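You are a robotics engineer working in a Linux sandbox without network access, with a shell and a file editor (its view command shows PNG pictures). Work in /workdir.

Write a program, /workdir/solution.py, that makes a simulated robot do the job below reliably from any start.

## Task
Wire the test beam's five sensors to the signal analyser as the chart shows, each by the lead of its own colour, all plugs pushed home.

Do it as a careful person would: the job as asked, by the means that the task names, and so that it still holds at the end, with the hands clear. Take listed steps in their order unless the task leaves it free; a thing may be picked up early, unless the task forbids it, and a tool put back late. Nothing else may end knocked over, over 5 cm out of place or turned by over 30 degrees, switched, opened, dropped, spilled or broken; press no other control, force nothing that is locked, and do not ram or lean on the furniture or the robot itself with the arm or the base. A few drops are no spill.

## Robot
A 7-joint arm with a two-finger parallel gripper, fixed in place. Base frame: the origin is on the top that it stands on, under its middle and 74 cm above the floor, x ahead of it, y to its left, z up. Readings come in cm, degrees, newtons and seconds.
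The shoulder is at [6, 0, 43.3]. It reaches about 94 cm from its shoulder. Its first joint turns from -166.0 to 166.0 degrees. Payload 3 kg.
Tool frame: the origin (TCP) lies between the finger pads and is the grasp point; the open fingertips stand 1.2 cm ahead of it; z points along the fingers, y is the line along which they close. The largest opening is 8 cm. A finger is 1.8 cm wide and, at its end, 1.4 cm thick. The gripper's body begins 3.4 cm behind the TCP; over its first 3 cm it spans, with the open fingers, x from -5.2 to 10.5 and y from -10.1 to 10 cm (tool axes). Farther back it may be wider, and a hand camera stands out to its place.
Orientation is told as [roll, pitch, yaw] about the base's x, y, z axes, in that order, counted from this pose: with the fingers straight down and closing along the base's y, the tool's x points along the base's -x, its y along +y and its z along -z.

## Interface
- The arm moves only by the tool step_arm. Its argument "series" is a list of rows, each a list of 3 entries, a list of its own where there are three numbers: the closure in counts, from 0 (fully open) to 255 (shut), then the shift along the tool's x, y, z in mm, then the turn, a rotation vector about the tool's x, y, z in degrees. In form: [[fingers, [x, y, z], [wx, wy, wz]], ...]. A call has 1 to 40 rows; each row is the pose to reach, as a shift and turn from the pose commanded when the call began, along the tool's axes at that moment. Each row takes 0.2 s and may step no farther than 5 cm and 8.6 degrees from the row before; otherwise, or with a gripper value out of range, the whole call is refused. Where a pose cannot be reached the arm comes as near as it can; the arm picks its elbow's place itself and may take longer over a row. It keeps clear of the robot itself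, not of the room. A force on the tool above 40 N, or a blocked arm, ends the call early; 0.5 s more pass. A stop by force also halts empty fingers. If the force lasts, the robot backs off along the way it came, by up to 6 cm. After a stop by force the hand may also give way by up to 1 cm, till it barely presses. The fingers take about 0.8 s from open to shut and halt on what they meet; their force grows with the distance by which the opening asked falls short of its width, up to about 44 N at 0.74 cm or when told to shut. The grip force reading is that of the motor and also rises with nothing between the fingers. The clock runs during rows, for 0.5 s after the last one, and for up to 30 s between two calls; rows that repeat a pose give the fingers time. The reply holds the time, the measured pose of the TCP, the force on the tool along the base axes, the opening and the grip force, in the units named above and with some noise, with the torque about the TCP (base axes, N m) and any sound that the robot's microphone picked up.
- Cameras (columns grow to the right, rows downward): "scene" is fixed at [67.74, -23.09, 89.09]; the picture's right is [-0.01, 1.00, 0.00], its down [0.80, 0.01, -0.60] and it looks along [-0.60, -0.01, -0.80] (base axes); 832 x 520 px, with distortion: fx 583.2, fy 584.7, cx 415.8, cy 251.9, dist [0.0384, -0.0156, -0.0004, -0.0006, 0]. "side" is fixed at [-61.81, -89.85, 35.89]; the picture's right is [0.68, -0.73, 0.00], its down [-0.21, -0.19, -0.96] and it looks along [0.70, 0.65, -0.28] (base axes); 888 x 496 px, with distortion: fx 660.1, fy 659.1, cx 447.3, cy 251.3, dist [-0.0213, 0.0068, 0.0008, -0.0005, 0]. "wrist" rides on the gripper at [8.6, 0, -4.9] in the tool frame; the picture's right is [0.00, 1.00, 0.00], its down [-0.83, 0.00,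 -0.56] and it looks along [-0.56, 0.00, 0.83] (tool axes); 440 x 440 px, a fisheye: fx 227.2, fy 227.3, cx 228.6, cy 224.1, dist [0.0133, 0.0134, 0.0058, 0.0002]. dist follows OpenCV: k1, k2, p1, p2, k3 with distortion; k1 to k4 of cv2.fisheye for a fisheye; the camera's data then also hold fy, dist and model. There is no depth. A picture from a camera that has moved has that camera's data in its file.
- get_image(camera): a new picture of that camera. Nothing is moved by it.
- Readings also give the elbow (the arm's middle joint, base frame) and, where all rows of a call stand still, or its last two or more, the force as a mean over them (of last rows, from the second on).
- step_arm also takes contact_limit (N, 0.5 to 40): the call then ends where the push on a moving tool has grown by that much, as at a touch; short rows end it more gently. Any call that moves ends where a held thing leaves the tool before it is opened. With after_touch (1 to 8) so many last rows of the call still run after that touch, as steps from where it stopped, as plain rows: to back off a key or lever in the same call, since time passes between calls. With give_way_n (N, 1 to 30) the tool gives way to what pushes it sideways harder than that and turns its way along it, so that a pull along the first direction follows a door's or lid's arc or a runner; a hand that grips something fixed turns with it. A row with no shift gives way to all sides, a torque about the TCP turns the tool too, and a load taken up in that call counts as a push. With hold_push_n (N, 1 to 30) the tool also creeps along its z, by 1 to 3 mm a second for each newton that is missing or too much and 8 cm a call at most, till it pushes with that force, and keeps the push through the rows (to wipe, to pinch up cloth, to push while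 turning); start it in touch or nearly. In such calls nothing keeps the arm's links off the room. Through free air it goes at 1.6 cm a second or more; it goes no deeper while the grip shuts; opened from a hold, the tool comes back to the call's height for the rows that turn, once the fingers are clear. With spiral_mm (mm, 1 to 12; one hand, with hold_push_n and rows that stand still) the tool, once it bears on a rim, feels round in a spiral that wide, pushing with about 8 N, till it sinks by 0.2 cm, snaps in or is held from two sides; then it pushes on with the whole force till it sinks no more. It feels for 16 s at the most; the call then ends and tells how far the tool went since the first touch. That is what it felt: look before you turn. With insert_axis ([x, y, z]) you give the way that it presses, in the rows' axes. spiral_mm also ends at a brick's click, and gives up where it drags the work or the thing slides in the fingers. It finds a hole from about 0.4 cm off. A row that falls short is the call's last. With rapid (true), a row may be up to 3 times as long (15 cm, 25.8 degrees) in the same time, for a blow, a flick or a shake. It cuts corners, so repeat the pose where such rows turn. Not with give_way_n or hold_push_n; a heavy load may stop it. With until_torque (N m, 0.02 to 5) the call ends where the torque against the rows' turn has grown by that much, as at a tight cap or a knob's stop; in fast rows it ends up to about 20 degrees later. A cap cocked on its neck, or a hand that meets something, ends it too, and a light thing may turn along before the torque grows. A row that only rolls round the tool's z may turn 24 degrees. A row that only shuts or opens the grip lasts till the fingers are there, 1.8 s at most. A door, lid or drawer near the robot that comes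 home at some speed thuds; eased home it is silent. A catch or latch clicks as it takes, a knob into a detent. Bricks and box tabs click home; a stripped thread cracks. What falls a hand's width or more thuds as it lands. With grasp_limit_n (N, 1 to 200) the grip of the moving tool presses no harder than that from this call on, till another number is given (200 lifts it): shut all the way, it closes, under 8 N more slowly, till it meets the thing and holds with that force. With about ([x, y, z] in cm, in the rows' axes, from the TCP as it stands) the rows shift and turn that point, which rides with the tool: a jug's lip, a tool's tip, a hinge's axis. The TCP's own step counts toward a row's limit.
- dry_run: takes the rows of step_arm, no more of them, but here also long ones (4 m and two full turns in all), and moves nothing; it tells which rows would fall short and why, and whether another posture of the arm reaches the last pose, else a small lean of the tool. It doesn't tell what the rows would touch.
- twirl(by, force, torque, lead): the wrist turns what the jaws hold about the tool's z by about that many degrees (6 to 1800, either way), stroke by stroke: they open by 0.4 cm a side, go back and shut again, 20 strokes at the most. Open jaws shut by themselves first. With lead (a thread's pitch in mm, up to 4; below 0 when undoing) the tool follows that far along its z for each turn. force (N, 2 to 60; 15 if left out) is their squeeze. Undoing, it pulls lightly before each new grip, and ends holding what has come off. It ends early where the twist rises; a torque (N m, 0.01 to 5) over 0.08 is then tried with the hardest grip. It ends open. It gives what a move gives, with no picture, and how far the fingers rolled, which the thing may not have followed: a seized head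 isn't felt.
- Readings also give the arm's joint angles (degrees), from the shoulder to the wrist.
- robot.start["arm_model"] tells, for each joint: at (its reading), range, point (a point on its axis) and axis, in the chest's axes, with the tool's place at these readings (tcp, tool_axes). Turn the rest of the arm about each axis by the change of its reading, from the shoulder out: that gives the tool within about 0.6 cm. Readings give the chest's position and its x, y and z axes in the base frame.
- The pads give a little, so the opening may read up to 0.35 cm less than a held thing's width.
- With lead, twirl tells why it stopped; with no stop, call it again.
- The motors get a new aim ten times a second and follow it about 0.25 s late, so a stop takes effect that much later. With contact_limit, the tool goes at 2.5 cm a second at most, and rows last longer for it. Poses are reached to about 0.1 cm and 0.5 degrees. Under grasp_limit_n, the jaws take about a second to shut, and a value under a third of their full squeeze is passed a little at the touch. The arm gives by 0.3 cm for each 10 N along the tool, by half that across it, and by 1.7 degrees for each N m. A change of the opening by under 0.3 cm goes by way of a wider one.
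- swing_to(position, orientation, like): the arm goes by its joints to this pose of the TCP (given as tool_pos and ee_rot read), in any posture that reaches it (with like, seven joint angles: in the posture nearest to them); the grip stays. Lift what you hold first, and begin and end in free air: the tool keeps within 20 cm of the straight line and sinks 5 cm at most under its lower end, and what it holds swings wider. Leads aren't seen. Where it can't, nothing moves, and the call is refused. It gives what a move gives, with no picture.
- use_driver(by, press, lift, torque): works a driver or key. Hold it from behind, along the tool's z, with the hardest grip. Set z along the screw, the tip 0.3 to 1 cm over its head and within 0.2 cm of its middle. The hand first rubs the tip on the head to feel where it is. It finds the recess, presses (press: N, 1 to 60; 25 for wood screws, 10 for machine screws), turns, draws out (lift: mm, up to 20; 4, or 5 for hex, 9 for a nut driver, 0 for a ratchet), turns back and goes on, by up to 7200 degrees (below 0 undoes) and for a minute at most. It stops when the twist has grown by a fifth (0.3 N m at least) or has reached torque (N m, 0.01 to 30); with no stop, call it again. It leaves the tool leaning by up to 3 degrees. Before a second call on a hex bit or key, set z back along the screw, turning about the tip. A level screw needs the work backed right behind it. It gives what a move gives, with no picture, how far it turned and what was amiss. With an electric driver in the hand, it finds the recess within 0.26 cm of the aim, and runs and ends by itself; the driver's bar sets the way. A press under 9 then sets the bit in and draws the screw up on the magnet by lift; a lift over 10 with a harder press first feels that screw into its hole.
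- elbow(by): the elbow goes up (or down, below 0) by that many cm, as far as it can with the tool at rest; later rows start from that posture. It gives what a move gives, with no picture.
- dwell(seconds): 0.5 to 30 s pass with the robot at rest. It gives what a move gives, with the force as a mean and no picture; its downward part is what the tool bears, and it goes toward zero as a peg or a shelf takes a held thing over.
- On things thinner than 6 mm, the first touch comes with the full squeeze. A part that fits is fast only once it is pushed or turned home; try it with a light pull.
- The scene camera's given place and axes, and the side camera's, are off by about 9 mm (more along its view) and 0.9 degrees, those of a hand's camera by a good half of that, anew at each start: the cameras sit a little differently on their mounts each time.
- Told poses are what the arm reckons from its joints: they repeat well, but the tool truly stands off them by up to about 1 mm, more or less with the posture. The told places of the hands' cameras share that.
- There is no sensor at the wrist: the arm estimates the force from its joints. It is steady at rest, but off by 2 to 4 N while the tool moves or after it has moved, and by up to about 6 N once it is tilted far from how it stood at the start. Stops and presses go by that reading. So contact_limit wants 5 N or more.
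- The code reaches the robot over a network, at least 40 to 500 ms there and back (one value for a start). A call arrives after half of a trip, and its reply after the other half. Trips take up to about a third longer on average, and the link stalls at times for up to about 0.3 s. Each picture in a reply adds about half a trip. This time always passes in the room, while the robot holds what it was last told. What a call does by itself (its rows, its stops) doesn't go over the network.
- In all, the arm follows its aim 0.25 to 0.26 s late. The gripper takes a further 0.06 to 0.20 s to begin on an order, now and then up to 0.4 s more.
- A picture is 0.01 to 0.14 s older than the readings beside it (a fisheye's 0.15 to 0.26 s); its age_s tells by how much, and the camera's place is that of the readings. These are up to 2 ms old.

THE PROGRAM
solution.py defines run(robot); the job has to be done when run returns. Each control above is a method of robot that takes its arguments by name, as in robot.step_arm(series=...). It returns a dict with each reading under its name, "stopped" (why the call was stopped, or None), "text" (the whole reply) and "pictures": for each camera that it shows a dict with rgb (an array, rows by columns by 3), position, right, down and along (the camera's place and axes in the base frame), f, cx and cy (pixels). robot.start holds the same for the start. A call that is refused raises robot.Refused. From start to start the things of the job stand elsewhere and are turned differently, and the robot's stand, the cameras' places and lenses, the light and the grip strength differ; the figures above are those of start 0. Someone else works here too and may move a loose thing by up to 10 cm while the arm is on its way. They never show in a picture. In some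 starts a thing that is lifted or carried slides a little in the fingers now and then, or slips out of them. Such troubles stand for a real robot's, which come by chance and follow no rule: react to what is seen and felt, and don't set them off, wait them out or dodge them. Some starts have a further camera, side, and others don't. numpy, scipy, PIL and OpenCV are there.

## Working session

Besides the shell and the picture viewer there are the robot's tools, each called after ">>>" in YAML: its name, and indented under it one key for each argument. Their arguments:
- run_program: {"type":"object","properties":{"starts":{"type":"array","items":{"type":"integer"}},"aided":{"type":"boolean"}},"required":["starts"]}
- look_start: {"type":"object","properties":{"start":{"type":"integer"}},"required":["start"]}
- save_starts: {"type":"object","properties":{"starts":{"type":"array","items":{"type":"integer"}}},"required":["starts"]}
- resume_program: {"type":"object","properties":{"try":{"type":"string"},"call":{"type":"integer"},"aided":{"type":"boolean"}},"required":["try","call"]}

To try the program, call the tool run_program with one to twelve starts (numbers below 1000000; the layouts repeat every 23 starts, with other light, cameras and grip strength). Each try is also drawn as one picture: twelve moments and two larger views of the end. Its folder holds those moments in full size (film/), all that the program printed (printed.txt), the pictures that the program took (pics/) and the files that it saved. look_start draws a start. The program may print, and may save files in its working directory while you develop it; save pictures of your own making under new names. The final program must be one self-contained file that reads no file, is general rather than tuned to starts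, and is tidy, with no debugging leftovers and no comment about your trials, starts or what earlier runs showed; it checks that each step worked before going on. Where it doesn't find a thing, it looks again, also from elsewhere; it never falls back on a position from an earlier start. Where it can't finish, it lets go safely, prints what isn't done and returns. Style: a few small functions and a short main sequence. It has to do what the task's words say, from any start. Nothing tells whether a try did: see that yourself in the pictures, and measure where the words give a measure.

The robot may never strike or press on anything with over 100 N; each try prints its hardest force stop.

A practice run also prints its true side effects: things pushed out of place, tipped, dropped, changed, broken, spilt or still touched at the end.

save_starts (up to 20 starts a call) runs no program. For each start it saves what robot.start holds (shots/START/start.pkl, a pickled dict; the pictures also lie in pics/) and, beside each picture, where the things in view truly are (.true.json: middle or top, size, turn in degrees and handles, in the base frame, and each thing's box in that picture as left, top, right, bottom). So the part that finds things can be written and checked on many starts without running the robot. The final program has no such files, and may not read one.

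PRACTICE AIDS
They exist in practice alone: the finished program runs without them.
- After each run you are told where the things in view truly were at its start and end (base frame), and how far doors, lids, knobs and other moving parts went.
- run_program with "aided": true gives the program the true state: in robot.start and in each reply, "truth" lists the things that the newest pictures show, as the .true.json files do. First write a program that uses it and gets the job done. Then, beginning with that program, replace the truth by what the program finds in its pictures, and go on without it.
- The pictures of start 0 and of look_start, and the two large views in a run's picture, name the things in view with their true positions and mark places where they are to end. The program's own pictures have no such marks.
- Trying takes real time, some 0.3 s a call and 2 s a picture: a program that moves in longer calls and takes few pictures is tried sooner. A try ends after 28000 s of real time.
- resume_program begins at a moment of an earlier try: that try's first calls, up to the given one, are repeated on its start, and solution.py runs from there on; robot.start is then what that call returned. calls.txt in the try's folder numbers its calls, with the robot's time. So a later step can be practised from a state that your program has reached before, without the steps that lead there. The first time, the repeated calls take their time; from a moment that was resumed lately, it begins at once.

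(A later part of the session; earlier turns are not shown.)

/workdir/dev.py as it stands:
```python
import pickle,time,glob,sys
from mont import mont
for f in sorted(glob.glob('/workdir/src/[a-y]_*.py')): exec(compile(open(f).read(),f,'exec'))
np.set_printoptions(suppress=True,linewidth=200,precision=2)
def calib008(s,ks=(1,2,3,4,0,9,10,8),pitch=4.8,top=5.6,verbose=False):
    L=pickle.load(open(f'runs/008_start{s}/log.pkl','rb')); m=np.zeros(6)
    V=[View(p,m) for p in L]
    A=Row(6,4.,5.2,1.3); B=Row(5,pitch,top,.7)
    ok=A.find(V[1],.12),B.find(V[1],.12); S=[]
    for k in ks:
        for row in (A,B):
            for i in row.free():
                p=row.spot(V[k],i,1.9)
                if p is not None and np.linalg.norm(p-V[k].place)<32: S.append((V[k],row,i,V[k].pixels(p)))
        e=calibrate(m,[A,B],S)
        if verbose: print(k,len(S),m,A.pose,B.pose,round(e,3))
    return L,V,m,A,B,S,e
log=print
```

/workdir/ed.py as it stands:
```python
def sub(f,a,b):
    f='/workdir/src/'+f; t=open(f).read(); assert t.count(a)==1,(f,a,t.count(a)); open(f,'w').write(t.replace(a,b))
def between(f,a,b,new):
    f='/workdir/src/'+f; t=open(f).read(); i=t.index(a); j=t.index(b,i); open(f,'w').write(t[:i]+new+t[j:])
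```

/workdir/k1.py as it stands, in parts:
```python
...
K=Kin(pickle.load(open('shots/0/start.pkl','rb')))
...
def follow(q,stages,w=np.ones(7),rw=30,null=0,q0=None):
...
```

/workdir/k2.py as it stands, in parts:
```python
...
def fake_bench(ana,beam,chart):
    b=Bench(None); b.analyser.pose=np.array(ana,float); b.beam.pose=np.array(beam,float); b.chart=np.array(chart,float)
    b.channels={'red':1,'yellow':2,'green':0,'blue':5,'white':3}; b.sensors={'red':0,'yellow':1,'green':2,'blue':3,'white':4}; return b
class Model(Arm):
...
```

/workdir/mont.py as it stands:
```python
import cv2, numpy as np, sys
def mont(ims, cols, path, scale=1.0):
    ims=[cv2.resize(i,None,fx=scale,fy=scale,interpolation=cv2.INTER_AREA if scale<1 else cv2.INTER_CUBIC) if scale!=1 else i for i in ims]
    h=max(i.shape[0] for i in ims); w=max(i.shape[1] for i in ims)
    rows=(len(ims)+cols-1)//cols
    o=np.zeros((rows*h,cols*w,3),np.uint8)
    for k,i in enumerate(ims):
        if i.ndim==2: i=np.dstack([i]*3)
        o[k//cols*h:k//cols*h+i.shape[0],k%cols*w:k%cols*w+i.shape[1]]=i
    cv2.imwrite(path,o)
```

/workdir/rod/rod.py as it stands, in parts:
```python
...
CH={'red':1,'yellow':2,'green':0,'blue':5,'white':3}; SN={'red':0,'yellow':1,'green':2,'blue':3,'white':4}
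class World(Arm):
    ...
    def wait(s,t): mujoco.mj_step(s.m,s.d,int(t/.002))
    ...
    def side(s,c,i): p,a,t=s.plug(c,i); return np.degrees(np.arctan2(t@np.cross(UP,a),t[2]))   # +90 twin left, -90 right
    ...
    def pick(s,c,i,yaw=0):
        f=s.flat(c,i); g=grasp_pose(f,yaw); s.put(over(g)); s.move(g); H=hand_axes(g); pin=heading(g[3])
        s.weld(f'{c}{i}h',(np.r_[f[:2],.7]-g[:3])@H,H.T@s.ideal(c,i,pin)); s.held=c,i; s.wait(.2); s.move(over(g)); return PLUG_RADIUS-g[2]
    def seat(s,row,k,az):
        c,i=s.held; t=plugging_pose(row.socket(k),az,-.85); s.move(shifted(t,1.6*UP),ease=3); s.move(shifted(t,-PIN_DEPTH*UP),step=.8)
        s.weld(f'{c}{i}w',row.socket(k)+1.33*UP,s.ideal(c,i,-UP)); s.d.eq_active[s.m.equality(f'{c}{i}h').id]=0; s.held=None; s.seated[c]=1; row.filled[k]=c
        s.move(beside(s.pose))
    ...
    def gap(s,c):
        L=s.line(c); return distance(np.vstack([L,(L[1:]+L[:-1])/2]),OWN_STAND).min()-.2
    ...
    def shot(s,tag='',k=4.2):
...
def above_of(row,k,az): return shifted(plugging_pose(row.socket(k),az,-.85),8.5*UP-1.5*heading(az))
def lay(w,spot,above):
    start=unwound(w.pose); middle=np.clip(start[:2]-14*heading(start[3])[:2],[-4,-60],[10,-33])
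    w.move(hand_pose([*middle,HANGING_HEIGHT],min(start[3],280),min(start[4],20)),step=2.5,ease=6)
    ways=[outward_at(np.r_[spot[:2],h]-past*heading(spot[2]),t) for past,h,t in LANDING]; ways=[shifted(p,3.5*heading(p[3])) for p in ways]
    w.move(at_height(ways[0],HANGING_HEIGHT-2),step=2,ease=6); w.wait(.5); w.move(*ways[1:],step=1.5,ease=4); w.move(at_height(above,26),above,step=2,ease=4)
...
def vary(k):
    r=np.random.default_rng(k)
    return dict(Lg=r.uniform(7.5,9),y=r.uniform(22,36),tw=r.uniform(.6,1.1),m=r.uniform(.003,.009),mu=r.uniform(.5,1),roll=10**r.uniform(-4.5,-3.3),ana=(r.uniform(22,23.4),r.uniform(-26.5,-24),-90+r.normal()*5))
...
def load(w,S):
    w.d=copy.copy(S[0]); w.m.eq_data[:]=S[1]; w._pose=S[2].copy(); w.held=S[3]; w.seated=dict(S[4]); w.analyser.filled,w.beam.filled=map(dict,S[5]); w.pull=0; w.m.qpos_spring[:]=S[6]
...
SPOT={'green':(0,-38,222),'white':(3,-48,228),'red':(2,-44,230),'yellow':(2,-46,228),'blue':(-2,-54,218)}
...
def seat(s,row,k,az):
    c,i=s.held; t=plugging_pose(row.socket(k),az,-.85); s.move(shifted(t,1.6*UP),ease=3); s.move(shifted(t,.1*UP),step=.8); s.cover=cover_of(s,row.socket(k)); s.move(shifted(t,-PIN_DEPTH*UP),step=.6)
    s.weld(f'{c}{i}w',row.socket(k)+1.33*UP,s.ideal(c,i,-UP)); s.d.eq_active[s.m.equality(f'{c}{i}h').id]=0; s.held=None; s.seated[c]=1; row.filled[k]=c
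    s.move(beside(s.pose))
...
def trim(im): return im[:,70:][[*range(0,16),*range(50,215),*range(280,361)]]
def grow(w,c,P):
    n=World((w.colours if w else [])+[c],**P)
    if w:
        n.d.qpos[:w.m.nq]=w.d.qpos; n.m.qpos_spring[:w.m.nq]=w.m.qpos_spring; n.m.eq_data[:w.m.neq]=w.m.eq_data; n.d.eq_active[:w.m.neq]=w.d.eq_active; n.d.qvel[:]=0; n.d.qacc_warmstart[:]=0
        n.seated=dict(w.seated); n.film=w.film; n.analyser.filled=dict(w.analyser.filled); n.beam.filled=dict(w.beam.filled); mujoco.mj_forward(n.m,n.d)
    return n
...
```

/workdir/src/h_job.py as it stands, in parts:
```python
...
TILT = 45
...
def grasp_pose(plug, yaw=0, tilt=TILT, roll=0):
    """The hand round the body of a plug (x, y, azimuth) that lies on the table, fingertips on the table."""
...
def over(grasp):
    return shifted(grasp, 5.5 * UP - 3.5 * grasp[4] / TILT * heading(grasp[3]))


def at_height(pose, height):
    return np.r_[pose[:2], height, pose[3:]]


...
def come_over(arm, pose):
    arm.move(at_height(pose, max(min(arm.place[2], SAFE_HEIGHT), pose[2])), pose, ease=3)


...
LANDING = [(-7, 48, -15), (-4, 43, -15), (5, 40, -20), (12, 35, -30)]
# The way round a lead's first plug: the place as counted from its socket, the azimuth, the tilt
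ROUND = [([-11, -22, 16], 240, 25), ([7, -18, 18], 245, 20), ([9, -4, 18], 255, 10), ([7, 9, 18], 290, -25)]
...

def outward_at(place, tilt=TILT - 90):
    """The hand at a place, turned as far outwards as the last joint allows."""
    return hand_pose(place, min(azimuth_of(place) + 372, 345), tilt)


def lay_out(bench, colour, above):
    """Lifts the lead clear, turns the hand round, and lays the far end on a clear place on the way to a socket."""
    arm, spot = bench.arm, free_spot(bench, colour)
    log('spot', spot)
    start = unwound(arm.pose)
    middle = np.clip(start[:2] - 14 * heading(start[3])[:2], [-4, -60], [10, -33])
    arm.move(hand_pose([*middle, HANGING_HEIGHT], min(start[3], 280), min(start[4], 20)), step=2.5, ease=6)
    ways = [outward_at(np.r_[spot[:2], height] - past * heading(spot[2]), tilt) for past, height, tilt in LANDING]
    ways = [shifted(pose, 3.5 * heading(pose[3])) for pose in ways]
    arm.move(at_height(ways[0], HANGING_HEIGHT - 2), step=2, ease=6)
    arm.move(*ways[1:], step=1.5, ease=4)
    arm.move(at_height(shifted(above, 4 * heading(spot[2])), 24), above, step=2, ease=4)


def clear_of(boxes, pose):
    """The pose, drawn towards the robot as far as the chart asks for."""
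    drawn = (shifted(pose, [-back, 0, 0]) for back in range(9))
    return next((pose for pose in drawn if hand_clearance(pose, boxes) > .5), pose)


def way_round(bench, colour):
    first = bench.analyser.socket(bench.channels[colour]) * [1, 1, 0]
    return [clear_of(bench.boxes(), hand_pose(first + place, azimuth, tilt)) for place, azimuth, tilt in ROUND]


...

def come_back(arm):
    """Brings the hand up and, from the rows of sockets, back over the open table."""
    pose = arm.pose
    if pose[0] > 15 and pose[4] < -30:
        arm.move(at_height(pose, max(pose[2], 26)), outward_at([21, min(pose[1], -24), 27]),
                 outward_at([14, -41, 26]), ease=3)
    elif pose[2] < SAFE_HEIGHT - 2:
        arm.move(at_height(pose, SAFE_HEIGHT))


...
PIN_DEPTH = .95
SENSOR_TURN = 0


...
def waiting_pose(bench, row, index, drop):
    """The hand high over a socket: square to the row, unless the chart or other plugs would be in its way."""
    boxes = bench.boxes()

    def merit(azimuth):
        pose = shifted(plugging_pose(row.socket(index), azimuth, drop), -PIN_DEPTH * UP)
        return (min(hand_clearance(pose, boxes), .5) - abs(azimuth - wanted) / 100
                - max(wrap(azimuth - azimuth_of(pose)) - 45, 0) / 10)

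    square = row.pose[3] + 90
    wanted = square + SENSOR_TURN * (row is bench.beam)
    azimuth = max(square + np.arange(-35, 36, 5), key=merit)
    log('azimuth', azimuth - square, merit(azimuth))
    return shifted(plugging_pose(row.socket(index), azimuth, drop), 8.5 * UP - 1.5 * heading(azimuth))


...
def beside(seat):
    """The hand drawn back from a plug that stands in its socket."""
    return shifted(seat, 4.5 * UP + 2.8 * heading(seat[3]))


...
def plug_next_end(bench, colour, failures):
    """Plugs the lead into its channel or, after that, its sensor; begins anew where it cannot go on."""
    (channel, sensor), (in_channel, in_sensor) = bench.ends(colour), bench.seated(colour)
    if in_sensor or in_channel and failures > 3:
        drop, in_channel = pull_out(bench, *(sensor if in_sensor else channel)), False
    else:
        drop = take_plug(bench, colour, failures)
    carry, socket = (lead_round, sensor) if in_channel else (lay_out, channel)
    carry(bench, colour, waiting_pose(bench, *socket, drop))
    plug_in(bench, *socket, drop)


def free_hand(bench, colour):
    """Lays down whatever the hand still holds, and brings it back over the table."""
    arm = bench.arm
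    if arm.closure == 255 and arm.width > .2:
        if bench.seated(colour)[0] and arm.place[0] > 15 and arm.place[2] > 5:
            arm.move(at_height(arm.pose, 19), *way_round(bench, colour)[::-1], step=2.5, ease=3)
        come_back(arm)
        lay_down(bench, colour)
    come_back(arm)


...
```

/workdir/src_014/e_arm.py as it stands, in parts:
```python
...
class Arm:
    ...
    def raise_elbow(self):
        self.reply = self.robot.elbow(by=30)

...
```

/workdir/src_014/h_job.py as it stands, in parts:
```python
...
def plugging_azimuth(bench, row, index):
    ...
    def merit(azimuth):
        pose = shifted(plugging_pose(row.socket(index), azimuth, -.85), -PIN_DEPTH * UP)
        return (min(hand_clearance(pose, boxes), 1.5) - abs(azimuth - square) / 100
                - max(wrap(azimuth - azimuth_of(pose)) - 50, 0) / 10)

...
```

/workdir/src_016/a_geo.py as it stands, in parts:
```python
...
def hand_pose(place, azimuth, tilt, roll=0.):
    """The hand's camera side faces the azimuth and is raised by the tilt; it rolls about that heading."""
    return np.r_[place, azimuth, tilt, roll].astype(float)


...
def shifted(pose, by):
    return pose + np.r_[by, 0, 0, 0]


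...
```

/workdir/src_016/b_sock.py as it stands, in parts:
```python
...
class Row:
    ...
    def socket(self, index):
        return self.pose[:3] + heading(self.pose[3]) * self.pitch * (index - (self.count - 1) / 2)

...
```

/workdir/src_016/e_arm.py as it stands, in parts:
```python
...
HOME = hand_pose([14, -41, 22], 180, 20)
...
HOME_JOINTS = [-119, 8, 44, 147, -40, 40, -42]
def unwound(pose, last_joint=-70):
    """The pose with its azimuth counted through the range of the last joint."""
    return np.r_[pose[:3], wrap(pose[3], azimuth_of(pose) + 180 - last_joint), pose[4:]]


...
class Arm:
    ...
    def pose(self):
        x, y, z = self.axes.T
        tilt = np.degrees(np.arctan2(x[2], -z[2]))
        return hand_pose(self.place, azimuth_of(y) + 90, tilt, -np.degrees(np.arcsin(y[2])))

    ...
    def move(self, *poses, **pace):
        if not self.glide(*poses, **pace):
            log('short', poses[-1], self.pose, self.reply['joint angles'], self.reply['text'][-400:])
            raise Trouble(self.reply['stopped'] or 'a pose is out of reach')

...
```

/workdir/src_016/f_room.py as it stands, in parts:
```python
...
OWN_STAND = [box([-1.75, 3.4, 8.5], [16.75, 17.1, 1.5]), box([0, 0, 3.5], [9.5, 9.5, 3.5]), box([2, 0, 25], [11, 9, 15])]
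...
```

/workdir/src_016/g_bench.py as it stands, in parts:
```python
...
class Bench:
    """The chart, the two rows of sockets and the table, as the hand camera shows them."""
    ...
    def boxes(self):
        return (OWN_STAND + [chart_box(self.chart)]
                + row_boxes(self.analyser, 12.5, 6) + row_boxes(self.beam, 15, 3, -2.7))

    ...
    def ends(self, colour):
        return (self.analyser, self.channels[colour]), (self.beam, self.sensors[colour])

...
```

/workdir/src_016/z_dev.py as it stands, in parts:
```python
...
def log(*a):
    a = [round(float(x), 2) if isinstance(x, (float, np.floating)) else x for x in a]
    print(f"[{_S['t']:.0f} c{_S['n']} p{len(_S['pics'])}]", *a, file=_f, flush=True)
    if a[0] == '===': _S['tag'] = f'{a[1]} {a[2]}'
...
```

```bash
cd /workdir && python - <<'E'
from ed import *
between('h_job.py','# The way round a lead','def outward_at','''# A lead between sockets that are nearer than this has so much slack that it could come to rest on the robot's stand
SLACK_SPAN = 28
# The way round such a lead's first plug: the place as counted from its socket, the azimuth, the tilt, the roll
ROUND = [([-11, -22, 16], 240, 25, -10), ([7, -18, 18], 245, 20, -20), ([9, -4, 18], 255, 10, -20),
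         ([7, 9, 18], 290, -25, -10)]
# That way goes on till it is this far from the first plug, which draws the slack out
SNUG = 33
# The way of the other leads, along the near side of the analyser
ALONG = [hand_pose([11, -40, 16], 290, -20), hand_pose([20, -22, 21], 340, -45)]


''')
between('h_job.py','def way_round','def come_back','''def way_to_sensor(bench, colour):
    """Slack is led round the first plug, away from the robot; a tauter lead stays on the near side of the sockets."""
    channel, sensor = (row.socket(index) * [1, 1, 0] for row, index in bench.ends(colour))
    if np.linalg.norm(sensor - channel) > SLACK_SPAN:
        return ALONG + [hand_pose(sensor + [-.5, 0, 20], 360, TILT - 90)]
    way = [hand_pose(channel + place, *angles) for place, *angles in ROUND]
    way += [hand_pose([sensor[0] + 4.5, channel[1] + SNUG, 17.4], 350, TILT - 90),
            hand_pose(sensor + [5.5, 0, 17.4], 360, TILT - 90)]
    return [clear_of(bench.boxes(), pose) for pose in way]


def lead_on(bench, colour, above):
    bench.arm.move(at_height(bench.arm.pose, 11), *way_to_sensor(bench, colour), above, step=2.5, ease=3)


''')
sub('h_job.py','(lead_round, sensor)','(lead_on, sensor)')
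sub('h_job.py','*way_round(bench, colour)[::-1]','*way_to_sensor(bench, colour)[:4][::-1]')
sub('h_job.py','SENSOR_TURN = 0\n','')
sub('h_job.py',"    wanted = square + SENSOR_TURN * (row is bench.beam)\n","")
sub('h_job.py',"abs(azimuth - wanted)","abs(azimuth - square)")
E
cat > k3.py <<'E'
from k2 import *
def stats(Q):
    q=np.array([x[1] for x in Q]); W=np.array([np.linalg.norm(K.fk(np.radians(x))[2][5]-[6,0,43.3]) for x in q])
    return np.array([q[:,0].min(),abs(q[:,2]).max(),q[:,3].max(),q[:,4].min(),q[:,4].max(),abs(q[:,5]).min(),q[:,6].min(),W.min(),W[abs(q[:,2])>55].min(initial=99),abs(np.diff(q,axis=0)).max()])
def at_grasp(b,plug):
    b.arm=Model(HOME,HOME_JOINTS); g=grasp_pose(np.array(plug,float)); come_over(b.arm,over(g)); b.arm.move(g,over(g)); b.arm.Q=b.arm.Q[-1:]
HEAD='q1min |q3| q4max q5min q5max |q6|min q7min Wmin Wmin(q3>55) step'
BEN=[([23,-25.5,5.2,-89],[22.5,3.3,5.6,-90],[38.4,-7,-11]),([22.5,-31,5.2,-89],[22.5,-1.7,5.6,-90],[36,-12,0]),([22.5,-25,5.2,-108],[22.5,3.3,5.6,-90],[38,-12,0])]
if __name__=='__main__':
  print(HEAD)
  import dev
  for rolls in ((0,0,0,0),(-10,-20,-20,-10),(-10,-25,-30,-20)):
    ROUND[:]=[(p,a,t,r) for (p,a,t,_),r in zip(ROUND,rolls)]
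    for c in ('green','white')+(('red','yellow','blue') if rolls[0]==0 else ()):
        S=[]
        for ben in BEN[:2]:
          for plug in ((0,-40,200),(0,-40,230),(4,-48,245),(-4,-42,215)):
            b=fake_bench(*ben); at_grasp(b,plug); lead_on(b,c,waiting_pose(b,*b.ends(c)[1],-.85)); S.append(stats(b.arm.Q))
        S=np.array(S); print(rolls,c,S.min(0).round(),S.max(0).round())
E
sed -i 's/^log=print/log=lambda *a:None/' dev.py; python k3.py
```

```text
q1min |q3| q4max q5min q5max |q6|min q7min Wmin Wmin(q3>55) step
(0, 0, 0, 0) green [-139.   63.  167. -147.  -32.    7. -175.   22.   22.   14.] [-119.   87.  173. -108.   40.   15. -149.   25.   25.   39.]
(0, 0, 0, 0) white [-135.   77.  160. -147.  -41.   22. -159.   28.   28.   10.] [-133.   79.  163. -103.  -36.   28. -152.   29.   29.   13.]
(0, 0, 0, 0) red [-142.  102.  169. -147.    1.    1. -198.   24.   24.   23.] [-128.  125.  170. -113.   39.   10. -176.   24.   24.   47.]
(0, 0, 0, 0) yellow [-142.  101.  168. -147.   -8.    1. -198.   24.   24.   23.] [-128.  118.  169. -113.   30.   10. -176.   25.   25.   47.]
(0, 0, 0, 0) blue [-142.   95.  166. -147.  -28.    1. -198.   25.   25.   23.] [-128.  110.  168. -113.   13.   10. -176.   26.   26.   47.]
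(-10, -20, -20, -10) green [-129.   83.  164. -147.  -33.   31. -153.   25.   25.    9.] [-127.   95.  168. -103.  -21.   34. -143.   27.   27.   15.]
(-10, -20, -20, -10) white [-125.   76.  160. -147.  -40.   33. -161.   27.   27.    8.] [-122.   79.  163. -103.  -33.   39. -152.   29.   29.   17.]
(-10, -25, -30, -20) green [-121.   80.  164. -147.  -35.   31. -149.   27.   27.    8.] [-118.   82.  165. -103.  -29.   34. -139.   27.   27.   15.]
(-10, -25, -30, -20) white [-121.   76.  160. -147.  -41.   33. -160.   28.   28.    8.] [-117.   78.  163. -103.  -34.   39. -151.   29.   29.   17.]
```

```bash
cd /workdir && cat > k4.py <<'E'
from k3 import *
H=hand_pose
print(HEAD)
def scan(cs,tag,show=False):
    for c in cs:
        S=[]
        for ben in BEN[:2]:
          for plug in ((0,-40,200),(4,-48,245),(-4,-42,215),(0,-40,230)):
            b=fake_bench(*ben); at_grasp(b,plug); lead_on(b,c,waiting_pose(b,*b.ends(c)[1],-.85)); S.append(stats(b.arm.Q))
        S=np.array(S); print(tag,c,S.min(0).round(),S.max(0).round())
        if show:
            for p,q in b.arm.Q[::3]: P=K.fk(np.radians(q))[2]; print('   ',p.round(),q.round(),'wrist',P[5].round())
for tag,A in (('a',[H([11,-40,16],285,0,-30),H([20,-22,21],345,-40,-10)]),('b',[H([11,-40,16],285,-5,-40),H([20,-24,21],360,-45,0)]),('c',[H([10,-42,16],280,0,-40),H([17,-33,20],335,-38,-20),H([20,-20,21],360,-45)])):
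    ALONG[:]=A; scan(['red','blue'],tag,tag=='b')
E
python k4.py | cut -c1-150
```

```text
q1min |q3| q4max q5min q5max |q6|min q7min Wmin Wmin(q3>55) step
a red [-122.   72.  170. -147.   20.   24. -193.   23.   23.   12.] [-119.   85.  171. -103.   28.   32. -188.   23.   23.   14.]
a blue [-122.   64.  167. -147.   -6.   24. -194.   24.   24.   11.] [-119.   78.  169. -103.    9.   32. -190.   25.   25.   14.]
b red [-122.   79.  169. -147.   21.   28. -201.   24.   24.   12.] [-119.  117.  169. -103.   37.   38. -196.   24.   24.   23.]
    [  3. -37.   7. 230.  45.   0.] [-120.   34.   28.  153. -138.   58.  -12.] wrist [  7. -29.  28.]
    [  3. -37.  10. 232.  44.  -1.] [-121.   26.   30.  156. -135.   51.  -16.] wrist [  7. -29.  31.]
    [  5. -37.  12. 244.  33. -10.] [-121.   21.   28.  153. -124.   35.  -41.] wrist [  5. -32.  34.]
    [  7. -38.  14. 258.  20. -20.] [-116.   19.   27.  151. -100.   31.  -76.] wrist [  7. -33.  35.]
    [  9. -39.  15. 271.   8. -30.] [-112.   19.   31.  148.  -79.   41. -103.] wrist [ 12. -34.  37.]
    [ 11. -39.  16. 285.  -5. -38.] [-107.   20.   34.  145.  -70.   53. -117.] wrist [ 17. -36.  37.]
    [ 13. -36.  17. 302. -14. -31.] [-110.   15.   39.  150.  -63.   49. -134.] wrist [ 17. -33.  39.]
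    [ 15. -33.  18. 320. -23. -22.] [-112.    9.   45.  154.  -51.   47. -156.] wrist [ 19. -29.  40.]
    [ 17. -29.  19. 337. -33. -12.] [-110.    5.   52.  156.  -42.   52. -176.] wrist [ 22. -27.  41.]
    [ 19. -25.  21. 354. -42.  -3.] [-106.    5.   58.  156.  -38.   61. -190.] wrist [ 27. -23.  42.]
    [ 20. -19.  21. 360. -45.   0.] [-101.   -1.   65.  161.  -28.   61. -194.] wrist [ 29. -17.  42.]
    [ 21. -12.  21. 360. -45.   0.] [ -88.  -11.   69.  167.   -8.   59. -198.] wrist [29. -9. 41.]
    [ 21.  -4.  20. 360. -45.   0.] [ -73.  -15.   70.  169.    9.   62. -196.] wrist [30. -2. 41.]
    [ 22.   3.  20. 360. -45.   0.] [ -61.  -14.   74.  168.   20.   64. -191.] wrist [30.  5. 41.]
    [ 22.   8.  19. 360. -45.   0.] [ -71.    3.   86.  166.   11.   58. -173.] wrist [30.  7. 39.]
    [ 22.   8.  17. 360. -45.   0.] [ -62.   13.   72.  166.   -3.   54. -163.] wrist [31.  5. 38.]
b blue [-122.   69.  167. -147.   -6.   28. -199.   25.   25.   12.] [-119.  112.  168. -103.   11.   38. -193.   25.   25.   23.]
    [  3. -37.   7. 230.  45.   0.] [-120.   34.   28.  153. -138.   58.  -12.] wrist [  7. -29.  28.]
    [  3. -37.  10. 232.  44.  -1.] [-121.   26.   30.  156. -135.   51.  -16.] wrist [  7. -29.  31.]
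    [  5. -37.  12. 244.  33. -10.] [-121.   21.   28.  153. -124.   35.  -41.] wrist [  5. -32.  34.]
    [  7. -38.  14. 258.  20. -20.] [-116.   19.   27.  151. -100.   31.  -76.] wrist [  7. -33.  35.]
    [  9. -39.  15. 271.   8. -30.] [-112.   19.   31.  148.  -79.   41. -103.] wrist [ 12. -34.  37.]
    [ 11. -39.  16. 285.  -5. -38.] [-107.   20.   34.  145.  -70.   53. -117.] wrist [ 17. -36.  37.]
    [ 13. -36.  17. 302. -14. -31.] [-110.   15.   39.  150.  -63.   49. -134.] wrist [ 17. -33.  39.]
    [ 15. -33.  18. 320. -23. -22.] [-112.    9.   45.  154.  -51.   47. -156.] wrist [ 19. -29.  40.]
    [ 17. -29.  19. 337. -33. -12.] [-110.    5.   52.  156.  -42.   52. -176.] wrist [ 22. -27.  41.]
    [ 19. -25.  21. 354. -42.  -3.] [-106.    5.   58.  156.  -38.   61. -190.] wrist [ 27. -23.  42.]
    [ 20. -20.  21. 360. -45.   0.] [-101.    1.   64.  160.  -30.   62. -193.] wrist [ 29. -18.  41.]
    [ 21. -13.  20. 360. -45.   0.] [ -93.   -7.   69.  165.  -14.   59. -195.] wrist [ 30. -11.  41.]
    [ 22.  -7.  20. 360. -45.   0.] [ -85.   -8.   73.  167.   -3.   59. -192.] wrist [30. -5. 40.]
    [ 22.  -6.  17. 360. -45.   0.] [ -89.   12.   70.  166.  -25.   59. -172.] wrist [30. -8. 38.]
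c red [-122.   80.  169. -147.   22.   29. -201.   24.   24.   12.] [-118.  116.  170. -103.   37.   40. -197.   24.   24.   22.]
c blue [-122.   69.  167. -147.   -5.   29. -200.   25.   25.   12.] [-118.  107.  168. -103.   11.   40. -194.   25.   25.   19.]
```

```bash
cd /workdir && cat > k5.py <<'E'
from k3 import *
H=hand_pose
def elbow_up(arm):
    q=np.array(arm.reply['joint angles'],float); pose=unwound(arm.pose,q[6])
    for _ in range(200):
        p0,R0,P,A=K.fk(np.radians(q)); J=np.vstack([np.cross(A,p0-P).T,30*A.T]); n=np.linalg.svd(J)[2][-1]
        g=K.fk(np.radians(q+n))[2][3][2]-K.fk(np.radians(q-n))[2][3][2]
        if abs(g)<2e-3: break
        q=follow(q+n*np.sign(g)*min(2,abs(g)*100),[pose])[0]; arm.Q.append((pose,q))
    arm.set(pose,q)
if __name__=='__main__':
  print(HEAD)
  ALONG[:]=[H([11,-40,16],285,0,-30),H([20,-24,21],345,-42,-5)]
  ROUND[:]=[(p,a,t,r) for (p,a,t,_),r in zip(ROUND,(-10,-22,-25,-15))]
  for cut in (0,1,2):
    for c in ('green','white','red','blue'):
        S=[]
        for ben in BEN[:2]:
          for plug in ((0,-40,200),(4,-48,245),(0,-40,230)):
            b=fake_bench(*ben); at_grasp(b,plug); ab=waiting_pose(b,*b.ends(c)[1],-.85); w=[at_height(b.arm.pose,11),*way_to_sensor(b,c),ab]
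            if cut: b.arm.move(*w[:cut+1],step=2.5,ease=3); elbow_up(b.arm)
            b.arm.move(*w[cut+1 if cut else 0:],shifted(ab,[1.5,0,-9.5]),step=2.5,ease=3); S.append(stats(b.arm.Q))
        S=np.array(S); print(cut,c,S.min(0).round(),S.max(0).round(),b.arm.Q[-1][1].round())
E
python k5.py | cut -c1-190
```

```text
q1min |q3| q4max q5min q5max |q6|min q7min Wmin Wmin(q3>55) step
0 green [-123.   82.  163. -147.  -34.   31. -151.   26.   26.    8.] [-120.   87.  166. -103.  -27.   34. -141.   27.   27.   15.] [ -74.   50.   48.  154.  -59.   64. -140.]
0 white [-121.   76.  158. -147.  -40.   33. -160.   28.   28.    8.] [-119.   78.  161. -103.  -33.   39. -151.   30.   30.   17.] [ -90.   51.   51.  150.  -66.   74. -150.]
0 red [-122.   77.  169. -147.   21.   24. -206.   24.   24.   14.] [-120.  141.  170. -103.   58.   32. -192.   24.   24.   20.] [ -36.   38.   36.  156.  -29.   43. -147.]
0 blue [-131.   67.  167. -147.   -6.   24. -211.   24.   24.   14.] [-120.  144.  168. -103.   39.   32. -191.   25.   25.   28.] [ -68.   39.   39.  154.  -52.   57. -152.]
1 green [-121.   58.  166. -147.   15.   23. -175.   26.   27.    9.] [-118.   58.  166. -103.   24.   23. -172.   26.   27.   15.] [ -46.   33.   30.  157.  -36.   47. -156.]
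1 white [-121.   55.  162. -147.   -6.   23. -179.   27.   28.    8.] [-117.   58.  164. -103.    3.   23. -177.   28.   99.   17.] [ -63.   34.   31.  153.  -49.   54. -161.]
1 red [-122.   49.  170. -147.   15.   24. -186.   23.   99.    9.] [-119.   52.  170. -103.   20.   32. -186.   24.   99.   14.] [ -24.   33.   29.  157.  -16.   40. -156.]
1 blue [-122.   36.  167. -147.  -10.   24. -187.   24.   99.    9.] [-119.   41.  168. -103.   -0.   32. -187.   25.   99.   14.] [ -46.   31.   23.  156.  -37.   47. -163.]
2 green [-121.   45.  166. -147.   17.   31. -178.   26.   99.    9.] [-118.   51.  166. -103.   25.   34. -176.   26.   99.   15.] [ -29.   29.   18.  158.  -24.   42. -165.]
2 white [-121.   40.  162. -147.   -2.   33. -182.   27.   99.    8.] [-117.   46.  165. -103.    7.   39. -180.   28.   99.   17.] [ -50.   31.   20.  154.  -41.   49. -167.]
2 red [-122.   61.  170. -147.   17.   24. -187.   23.   24.    9.] [-120.   64.  170. -103.   22.   32. -187.   24.   24.   14.] [ -31.   35.   33.  157.  -23.   42. -151.]
2 blue [-122.   50.  167. -147.   -9.   24. -188.   24.   31.    9.] [-120.   64.  168. -103.    2.   32. -188.   25.   99.   14.] [ -56.   34.   31.  155.  -44.   51. -158.]
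```

```bash
cd /workdir && python - <<'E'
from ed import *
sub('h_job.py',"""ROUND = [([-11, -22, 16], 240, 25, -10), ([7, -18, 18], 245, 20, -20), ([9, -4, 18], 255, 10, -20),
         ([7, 9, 18], 290, -25, -10)]""","""ROUND = [([-11, -22, 16], 240, 25, -15), ([7, -18, 18], 245, 20, -22), ([9, -4, 18], 255, 10, -25),
         ([7, 9, 18], 290, -25, -15)]""")
sub('h_job.py',"ALONG = [hand_pose([11, -40, 16], 290, -20), hand_pose([20, -22, 21], 340, -45)]","ALONG = [hand_pose([11, -40, 16], 285, 0, -30), hand_pose([20, -24, 21], 345, -42, -5)]")
sub('h_job.py',"""    bench.arm.move(at_height(bench.arm.pose, 11), *way_to_sensor(bench, colour), above, step=2.5, ease=3)
""","""    arm, (first, *rest) = bench.arm, way_to_sensor(bench, colour)
    arm.move(at_height(arm.pose, 11), first, step=2.5, ease=3)
    arm.raise_elbow()
    arm.move(*rest, above, step=2.5, ease=3)
""")
sub('h_job.py',"min(start[3], 280), min(start[4], 20)","min(start[3], 200), min(start[4], 20)")
E
cat > k6.py <<'E'
from k5 import *
import dev
Model.raise_elbow=elbow_up
Bench.crowding=lambda *a:0
print(HEAD)
for plug in ((-9,-19,90),(5,-20,90),(-3,-63,180),(0,-52,195),(3,-37,249),(0,-43,240),(-5,-30,220),(10,-60,250),(8,-50,40),(0,-30,20),(-6,-25,150),(12,-45,120)):
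    b=fake_bench(*BEN[0]); at_grasp(b,plug); lay_out(b,'red',waiting_pose(b,*b.ends('red')[0],-.85)); b.arm.move(shifted(b.arm.pose,[1.5,0,-9.5])); print(plug,stats(b.arm.Q).round(),b.arm.Q[-1][1].round())
for c in ('green','white','red','blue'):
    b=fake_bench(*BEN[0]); at_grasp(b,(0,-42,230)); lead_on(b,c,waiting_pose(b,*b.ends(c)[1],-.85)); b.arm.move(shifted(b.arm.pose,[1.5,0,-9.5])); b.arm.move(beside(b.arm.pose)); come_back(b.arm); b.arm.move(HOME); print(c,stats(b.arm.Q).round(),b.arm.Q[-1][1].round())
E
python k6.py | cut -c1-190
```

```text
q1min |q3| q4max q5min q5max |q6|min q7min Wmin Wmin(q3>55) step
(-9, -19, 90) [-138.   42.  159.  -56.    5.   54. -204.   30.   99.    9.] [ -72.   37.   30.  146.  -56.   60. -168.]
(5, -20, 90) [-129.   41.  159.  -55.    8.   50. -204.   30.   99.    9.] [ -71.   36.   30.  146.  -55.   59. -168.]
(-3, -63, 180) [-135.   76.  159.  -75.    1.   61. -211.   30.   30.   14.] [ -87.   44.   43.  144.  -64.   70. -163.]
(0, -52, 195) [-121.   43.  159.  -92.    3.   48. -204.   30.   99.    9.] [ -73.   37.   31.  146.  -56.   60. -168.]
(3, -37, 249) [-128.   39.  176. -159.   -2.   10. -200.   20.   99.   29.] [ -41.   31.    4.  148.  -39.   48. -179.]
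(0, -43, 240) [-125.   34.  170. -150.   -2.   16. -201.   23.   99.   20.] [ -45.   31.    8.  147.  -42.   49. -178.]
(-5, -30, 220) [-132.   39.  180. -141.   -2.   15. -200.   18.   99.   23.] [ -40.   31.    4.  148.  -39.   47. -180.]
(10, -60, 250) [-119.   38.  159. -139.    2.   29. -203.   30.   99.   12.] [ -67.   35.   26.  146.  -53.   57. -170.]
(8, -50, 40) [-134.   71.  159.  -64.    9.   61. -210.   30.   30.   10.] [ -87.   44.   42.  144.  -64.   69. -163.]
(0, -30, 20) [-141.   42.  159.  -55.   26.   46. -204.   30.   99.    9.] [ -72.   36.   30.  146.  -55.   60. -168.]
(-6, -25, 150) [-126.   41.  160.  -72.    2.   52. -203.   29.   99.    8.] [ -61.   33.   21.  146.  -50.   55. -172.]
(12, -45, 120) [-133.   73.  159.  -64.    2.   61. -210.   30.   30.   11.] [ -87.   44.   43.  144.  -64.   69. -163.]
green [-120.   59.  167. -137.   24.   24. -193.   25.   29.   14.] [-93.   6.  17. 148. -35.  38. -45.]
white [-120.   61.  166. -137.   10.   24. -198.   26.   29.   15.] [-101.    6.   26.  147.  -37.   39.  -44.]
red [-121.   55.  170. -137.   23.   24. -189.   23.   31.   14.] [-81.   5.   6. 148. -34.  37. -46.]
blue [-121.   48.  168. -137.   11.   24. -192.   24.   99.   14.] [-85.   5.  10. 148. -34.  38. -46.]
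```

```bash
cd /workdir && python - <<'E'
from ed import *
sub('h_job.py',"[-4, -60], [10, -33])","[-4, -60], [10, min(start[1], -37)])" if 0 else "[-4, -60], [10, -37 - 6 * (start[3] > 200)])")
E
python k6.py | cut -c1-190 | sed -n 5,12p; cat > rod/c13.py <<'E'
from rod import *
def one(a):
    k,b=a; w=None; o=f'{a}'; P=vary(k)
    for c in ['green','red','yellow','white','blue']:
        w=grow(w,c,P); i=0 if w.side(c,0)<0 else 1; az=w.analyser.pose[3]+450
        w.pick(c,i); lay(w,np.array({**SPOT,'green':(3,-44,236)}[c],float),above_of(w.analyser,CH[c],az)); w.seat(w.analyser,CH[c],az); come_back(w); o+=f' | {c[0]} {w.cover:.1f}'
        w.pick(c,1-i); bb=b if c=='green' else 360; ab=above_of(w.beam,SN[c],bb); w.pull=0
        w.boxes=lambda:OWN_STAND; w.raise_elbow=lambda:w.wait(.3); lead_on(w,c,ab)
        o+=f' F{w.pull:.1f}'; w.seat(w.beam,SN[c],bb); come_back(w); o+=f' {w.cover:.1f}'; w.shot(f'{a}')
    return o+' gaps '+' '.join(f'{w.gap(c):.1f}' for c in w.colours),w.film
if __name__=='__main__':
    R=Pool(2).map(one,[(k,b) for b in (360,345) for k in range(3)],1)
    for o,_ in R: print(o)
    mont([trim(f) for _,F in R for f in F],5,'/workdir/v/c.png',1)
E
cd rod && time timeout 570 python c13.py
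```

```text
(0, -52, 195) [-121.   43.  159.  -92.    3.   48. -204.   30.   99.    9.] [ -73.   37.   31.  146.  -56.   60. -168.]
(3, -37, 249) [-127.   37.  167. -159.    0.   14. -202.   25.   99.   22.] [ -58.   33.   18.  147.  -48.   53. -173.]
(0, -43, 240) [-125.   33.  160. -150.    1.   20. -202.   29.   99.   16.] [ -61.   33.   21.  146.  -50.   55. -172.]
(-5, -30, 220) [-132.   39.  171. -141.    0.   19. -202.   23.   99.   18.] [ -57.   33.   18.  147.  -48.   53. -173.]
(10, -60, 250) [-119.   38.  159. -139.    2.   29. -203.   30.   99.   12.] [ -67.   35.   26.  146.  -53.   57. -170.]
(8, -50, 40) [-134.   71.  159.  -64.    9.   61. -210.   30.   30.   10.] [ -87.   44.   42.  144.  -64.   69. -163.]
(0, -30, 20) [-141.   42.  159.  -56.   26.   46. -204.   30.   99.    9.] [ -72.   37.   31.  146.  -56.   60. -168.]
(-6, -25, 150) [-126.   42.  159.  -72.    3.   53. -203.   30.   99.    8.] [ -65.   34.   24.  146.  -52.   56. -171.]
(0, 360) | g 9.0 F0.3 3.6 | r 0.8 F0.1 3.7 | y 4.9 F0.1 3.2 | w 8.8 F0.4 4.0 | b 5.2 F0.1 0.7 gaps 6.4 -0.3 -0.8 6.7 1.6
(1, 360) | g 9.0 F0.2 5.8 | r 1.0 F0.2 4.8 | y 4.9 F0.2 3.4 | w 8.9 F0.2 2.3 | b 6.3 F0.2 1.0 gaps 6.1 2.9 2.4 6.6 1.7
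(2, 360) | g 9.0 F0.2 5.2 | r 0.9 F0.1 3.3 | y 4.9 F0.1 1.4 | w 8.9 F0.2 3.5 | b 5.3 F0.1 0.5 gaps 5.9 4.1 0.0 6.8 2.5
(0, 345) | g 9.0 F0.3 3.8 | r 0.8 F0.1 3.7 | y 4.8 F0.1 3.2 | w 8.8 F0.4 4.0 | b 5.1 F0.1 0.5 gaps 6.2 -0.3 -0.8 6.7 1.6
(1, 345) | g 9.0 F0.2 5.7 | r 1.0 F0.2 4.8 | y 5.0 F0.2 3.4 | w 9.0 F0.2 2.8 | b 6.3 F0.2 1.3 gaps 5.8 2.9 2.4 6.6 1.7
(2, 345) | g 9.0 F0.2 3.9 | r 1.0 F0.1 3.3 | y 5.0 F0.1 1.4 | w 9.0 F0.2 4.0 | b 5.2 F0.1 0.7 gaps 6.0 4.1 0.0 6.8 2.5
real	7m45.866s
user	14m46.057s
sys	0m0.181s
```

View /workdir/v/c.png

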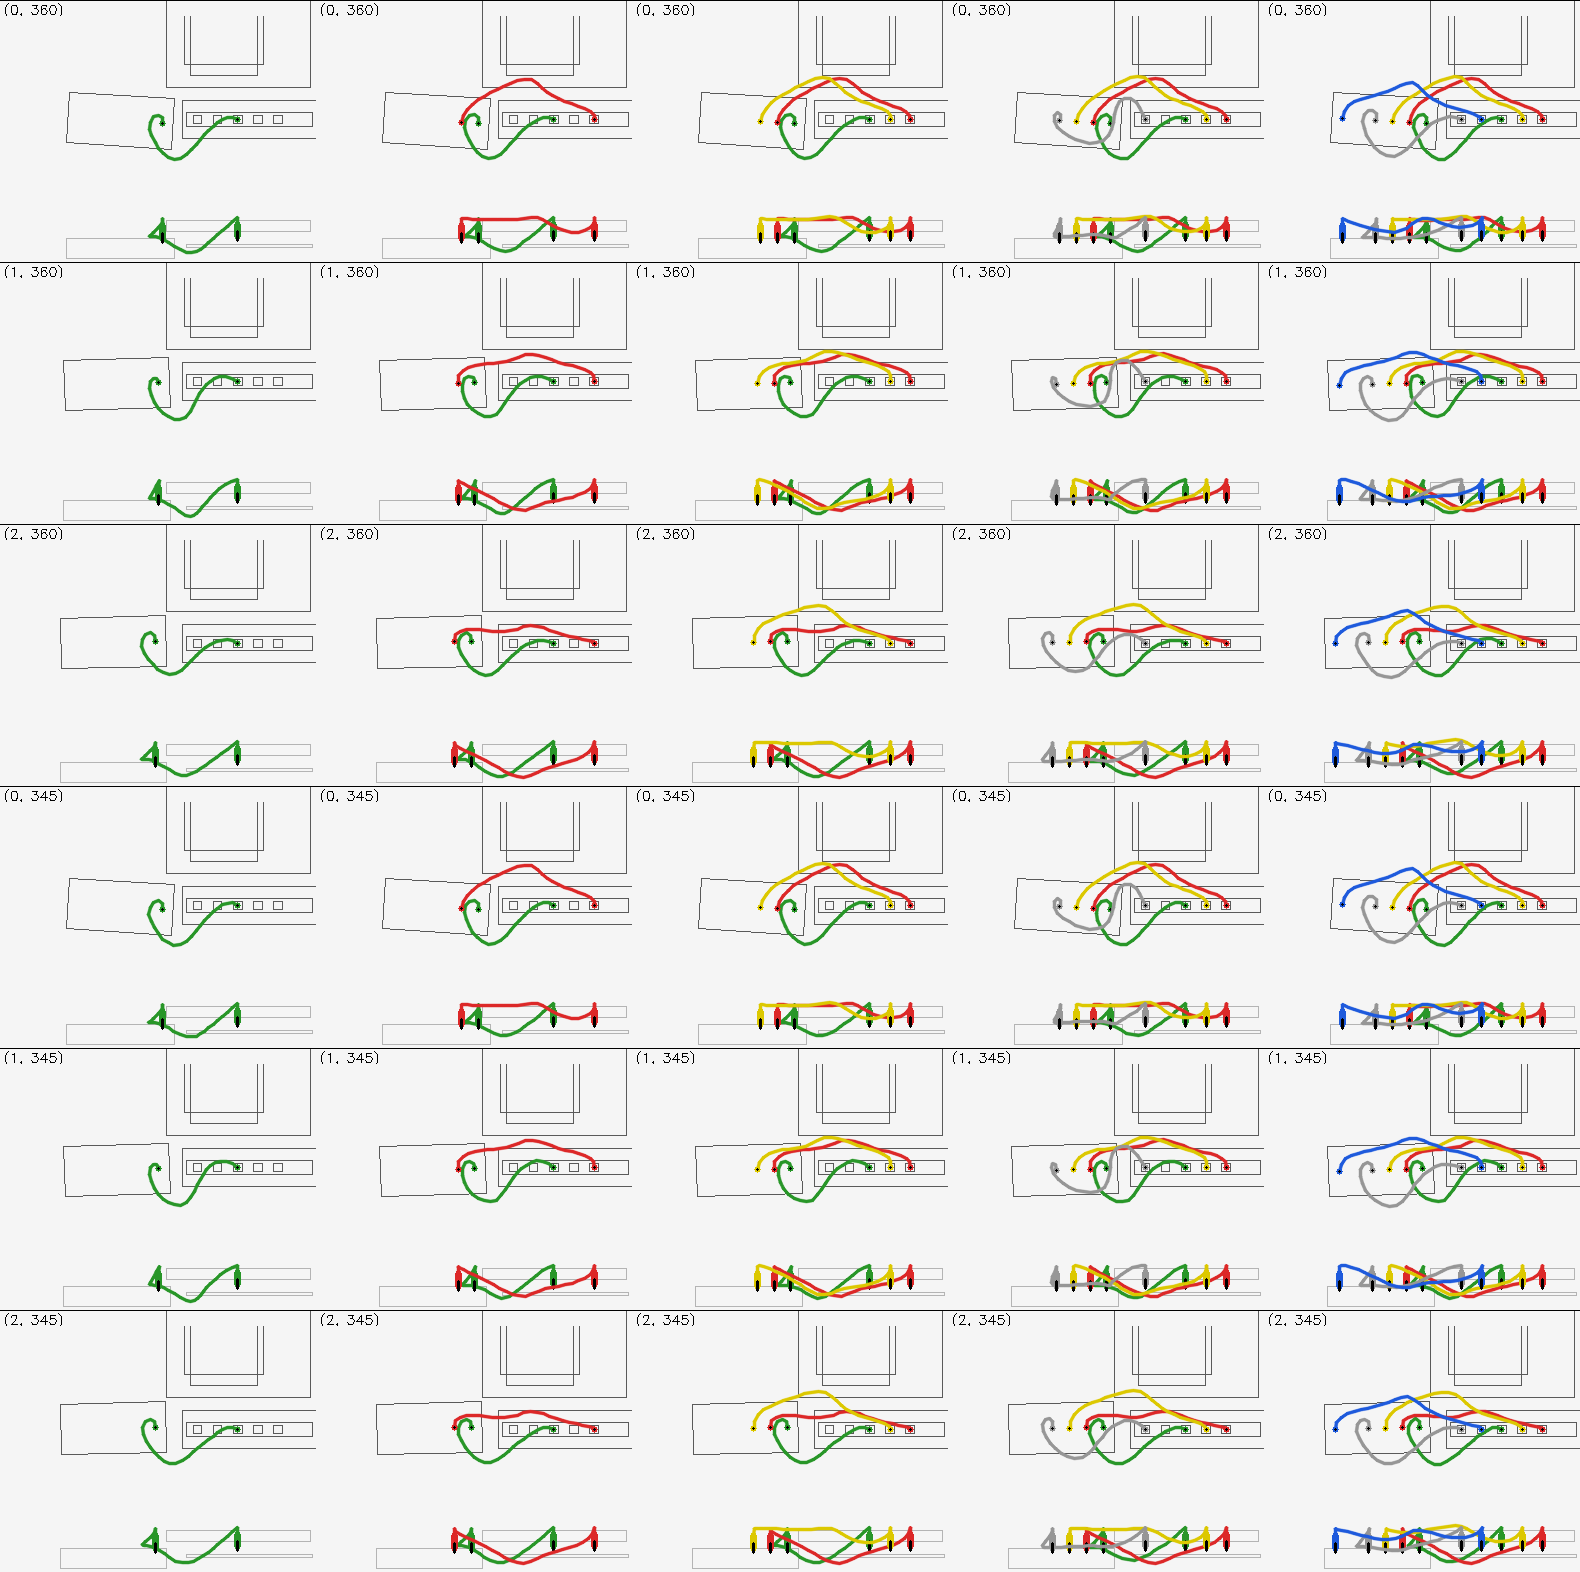

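```bash
cd /workdir && grep -l -i "touched" -r runs/01[345]_* 2>/dev/null | head; cat runs/013_start0/printed.txt | tail -3; ls runs/013_start0/film; python - <<'E'
import pickle,cv2,numpy as np
from mont import mont
I=[]
for r,ks in (('013_start0',(55,70)),('013_start12',(49,59)),('013_start19',(56,66)),('014_start0',(52,53))):
    L=pickle.load(open(f'runs/{r}/log.pkl','rb'))
    for k in ks:
        while not (L[k]['cam']=='wrist' and L[k]['position'][0]>26 and L[k]['position'][1]>-12) and k>0: k-=1
        p=L[k]; i=cv2.resize(p['rgb'][:300,:,::-1],None,fx=1.1,fy=1.1); cv2.putText(i,f"{r} {k} {np.round(p['position'])}",(5,20),0,.5,(0,255,255),2); I.append(i)
mont(I,4,'v/b.png')
E
```

```text
00_0s.png
01_55s.png
02_90s.png
03_141s.png
04_181s.png
05_266s.png
06_335s.png
07_456s.png
08_521s.png
09_621s.png
10_682s.png
11_721s.png
```

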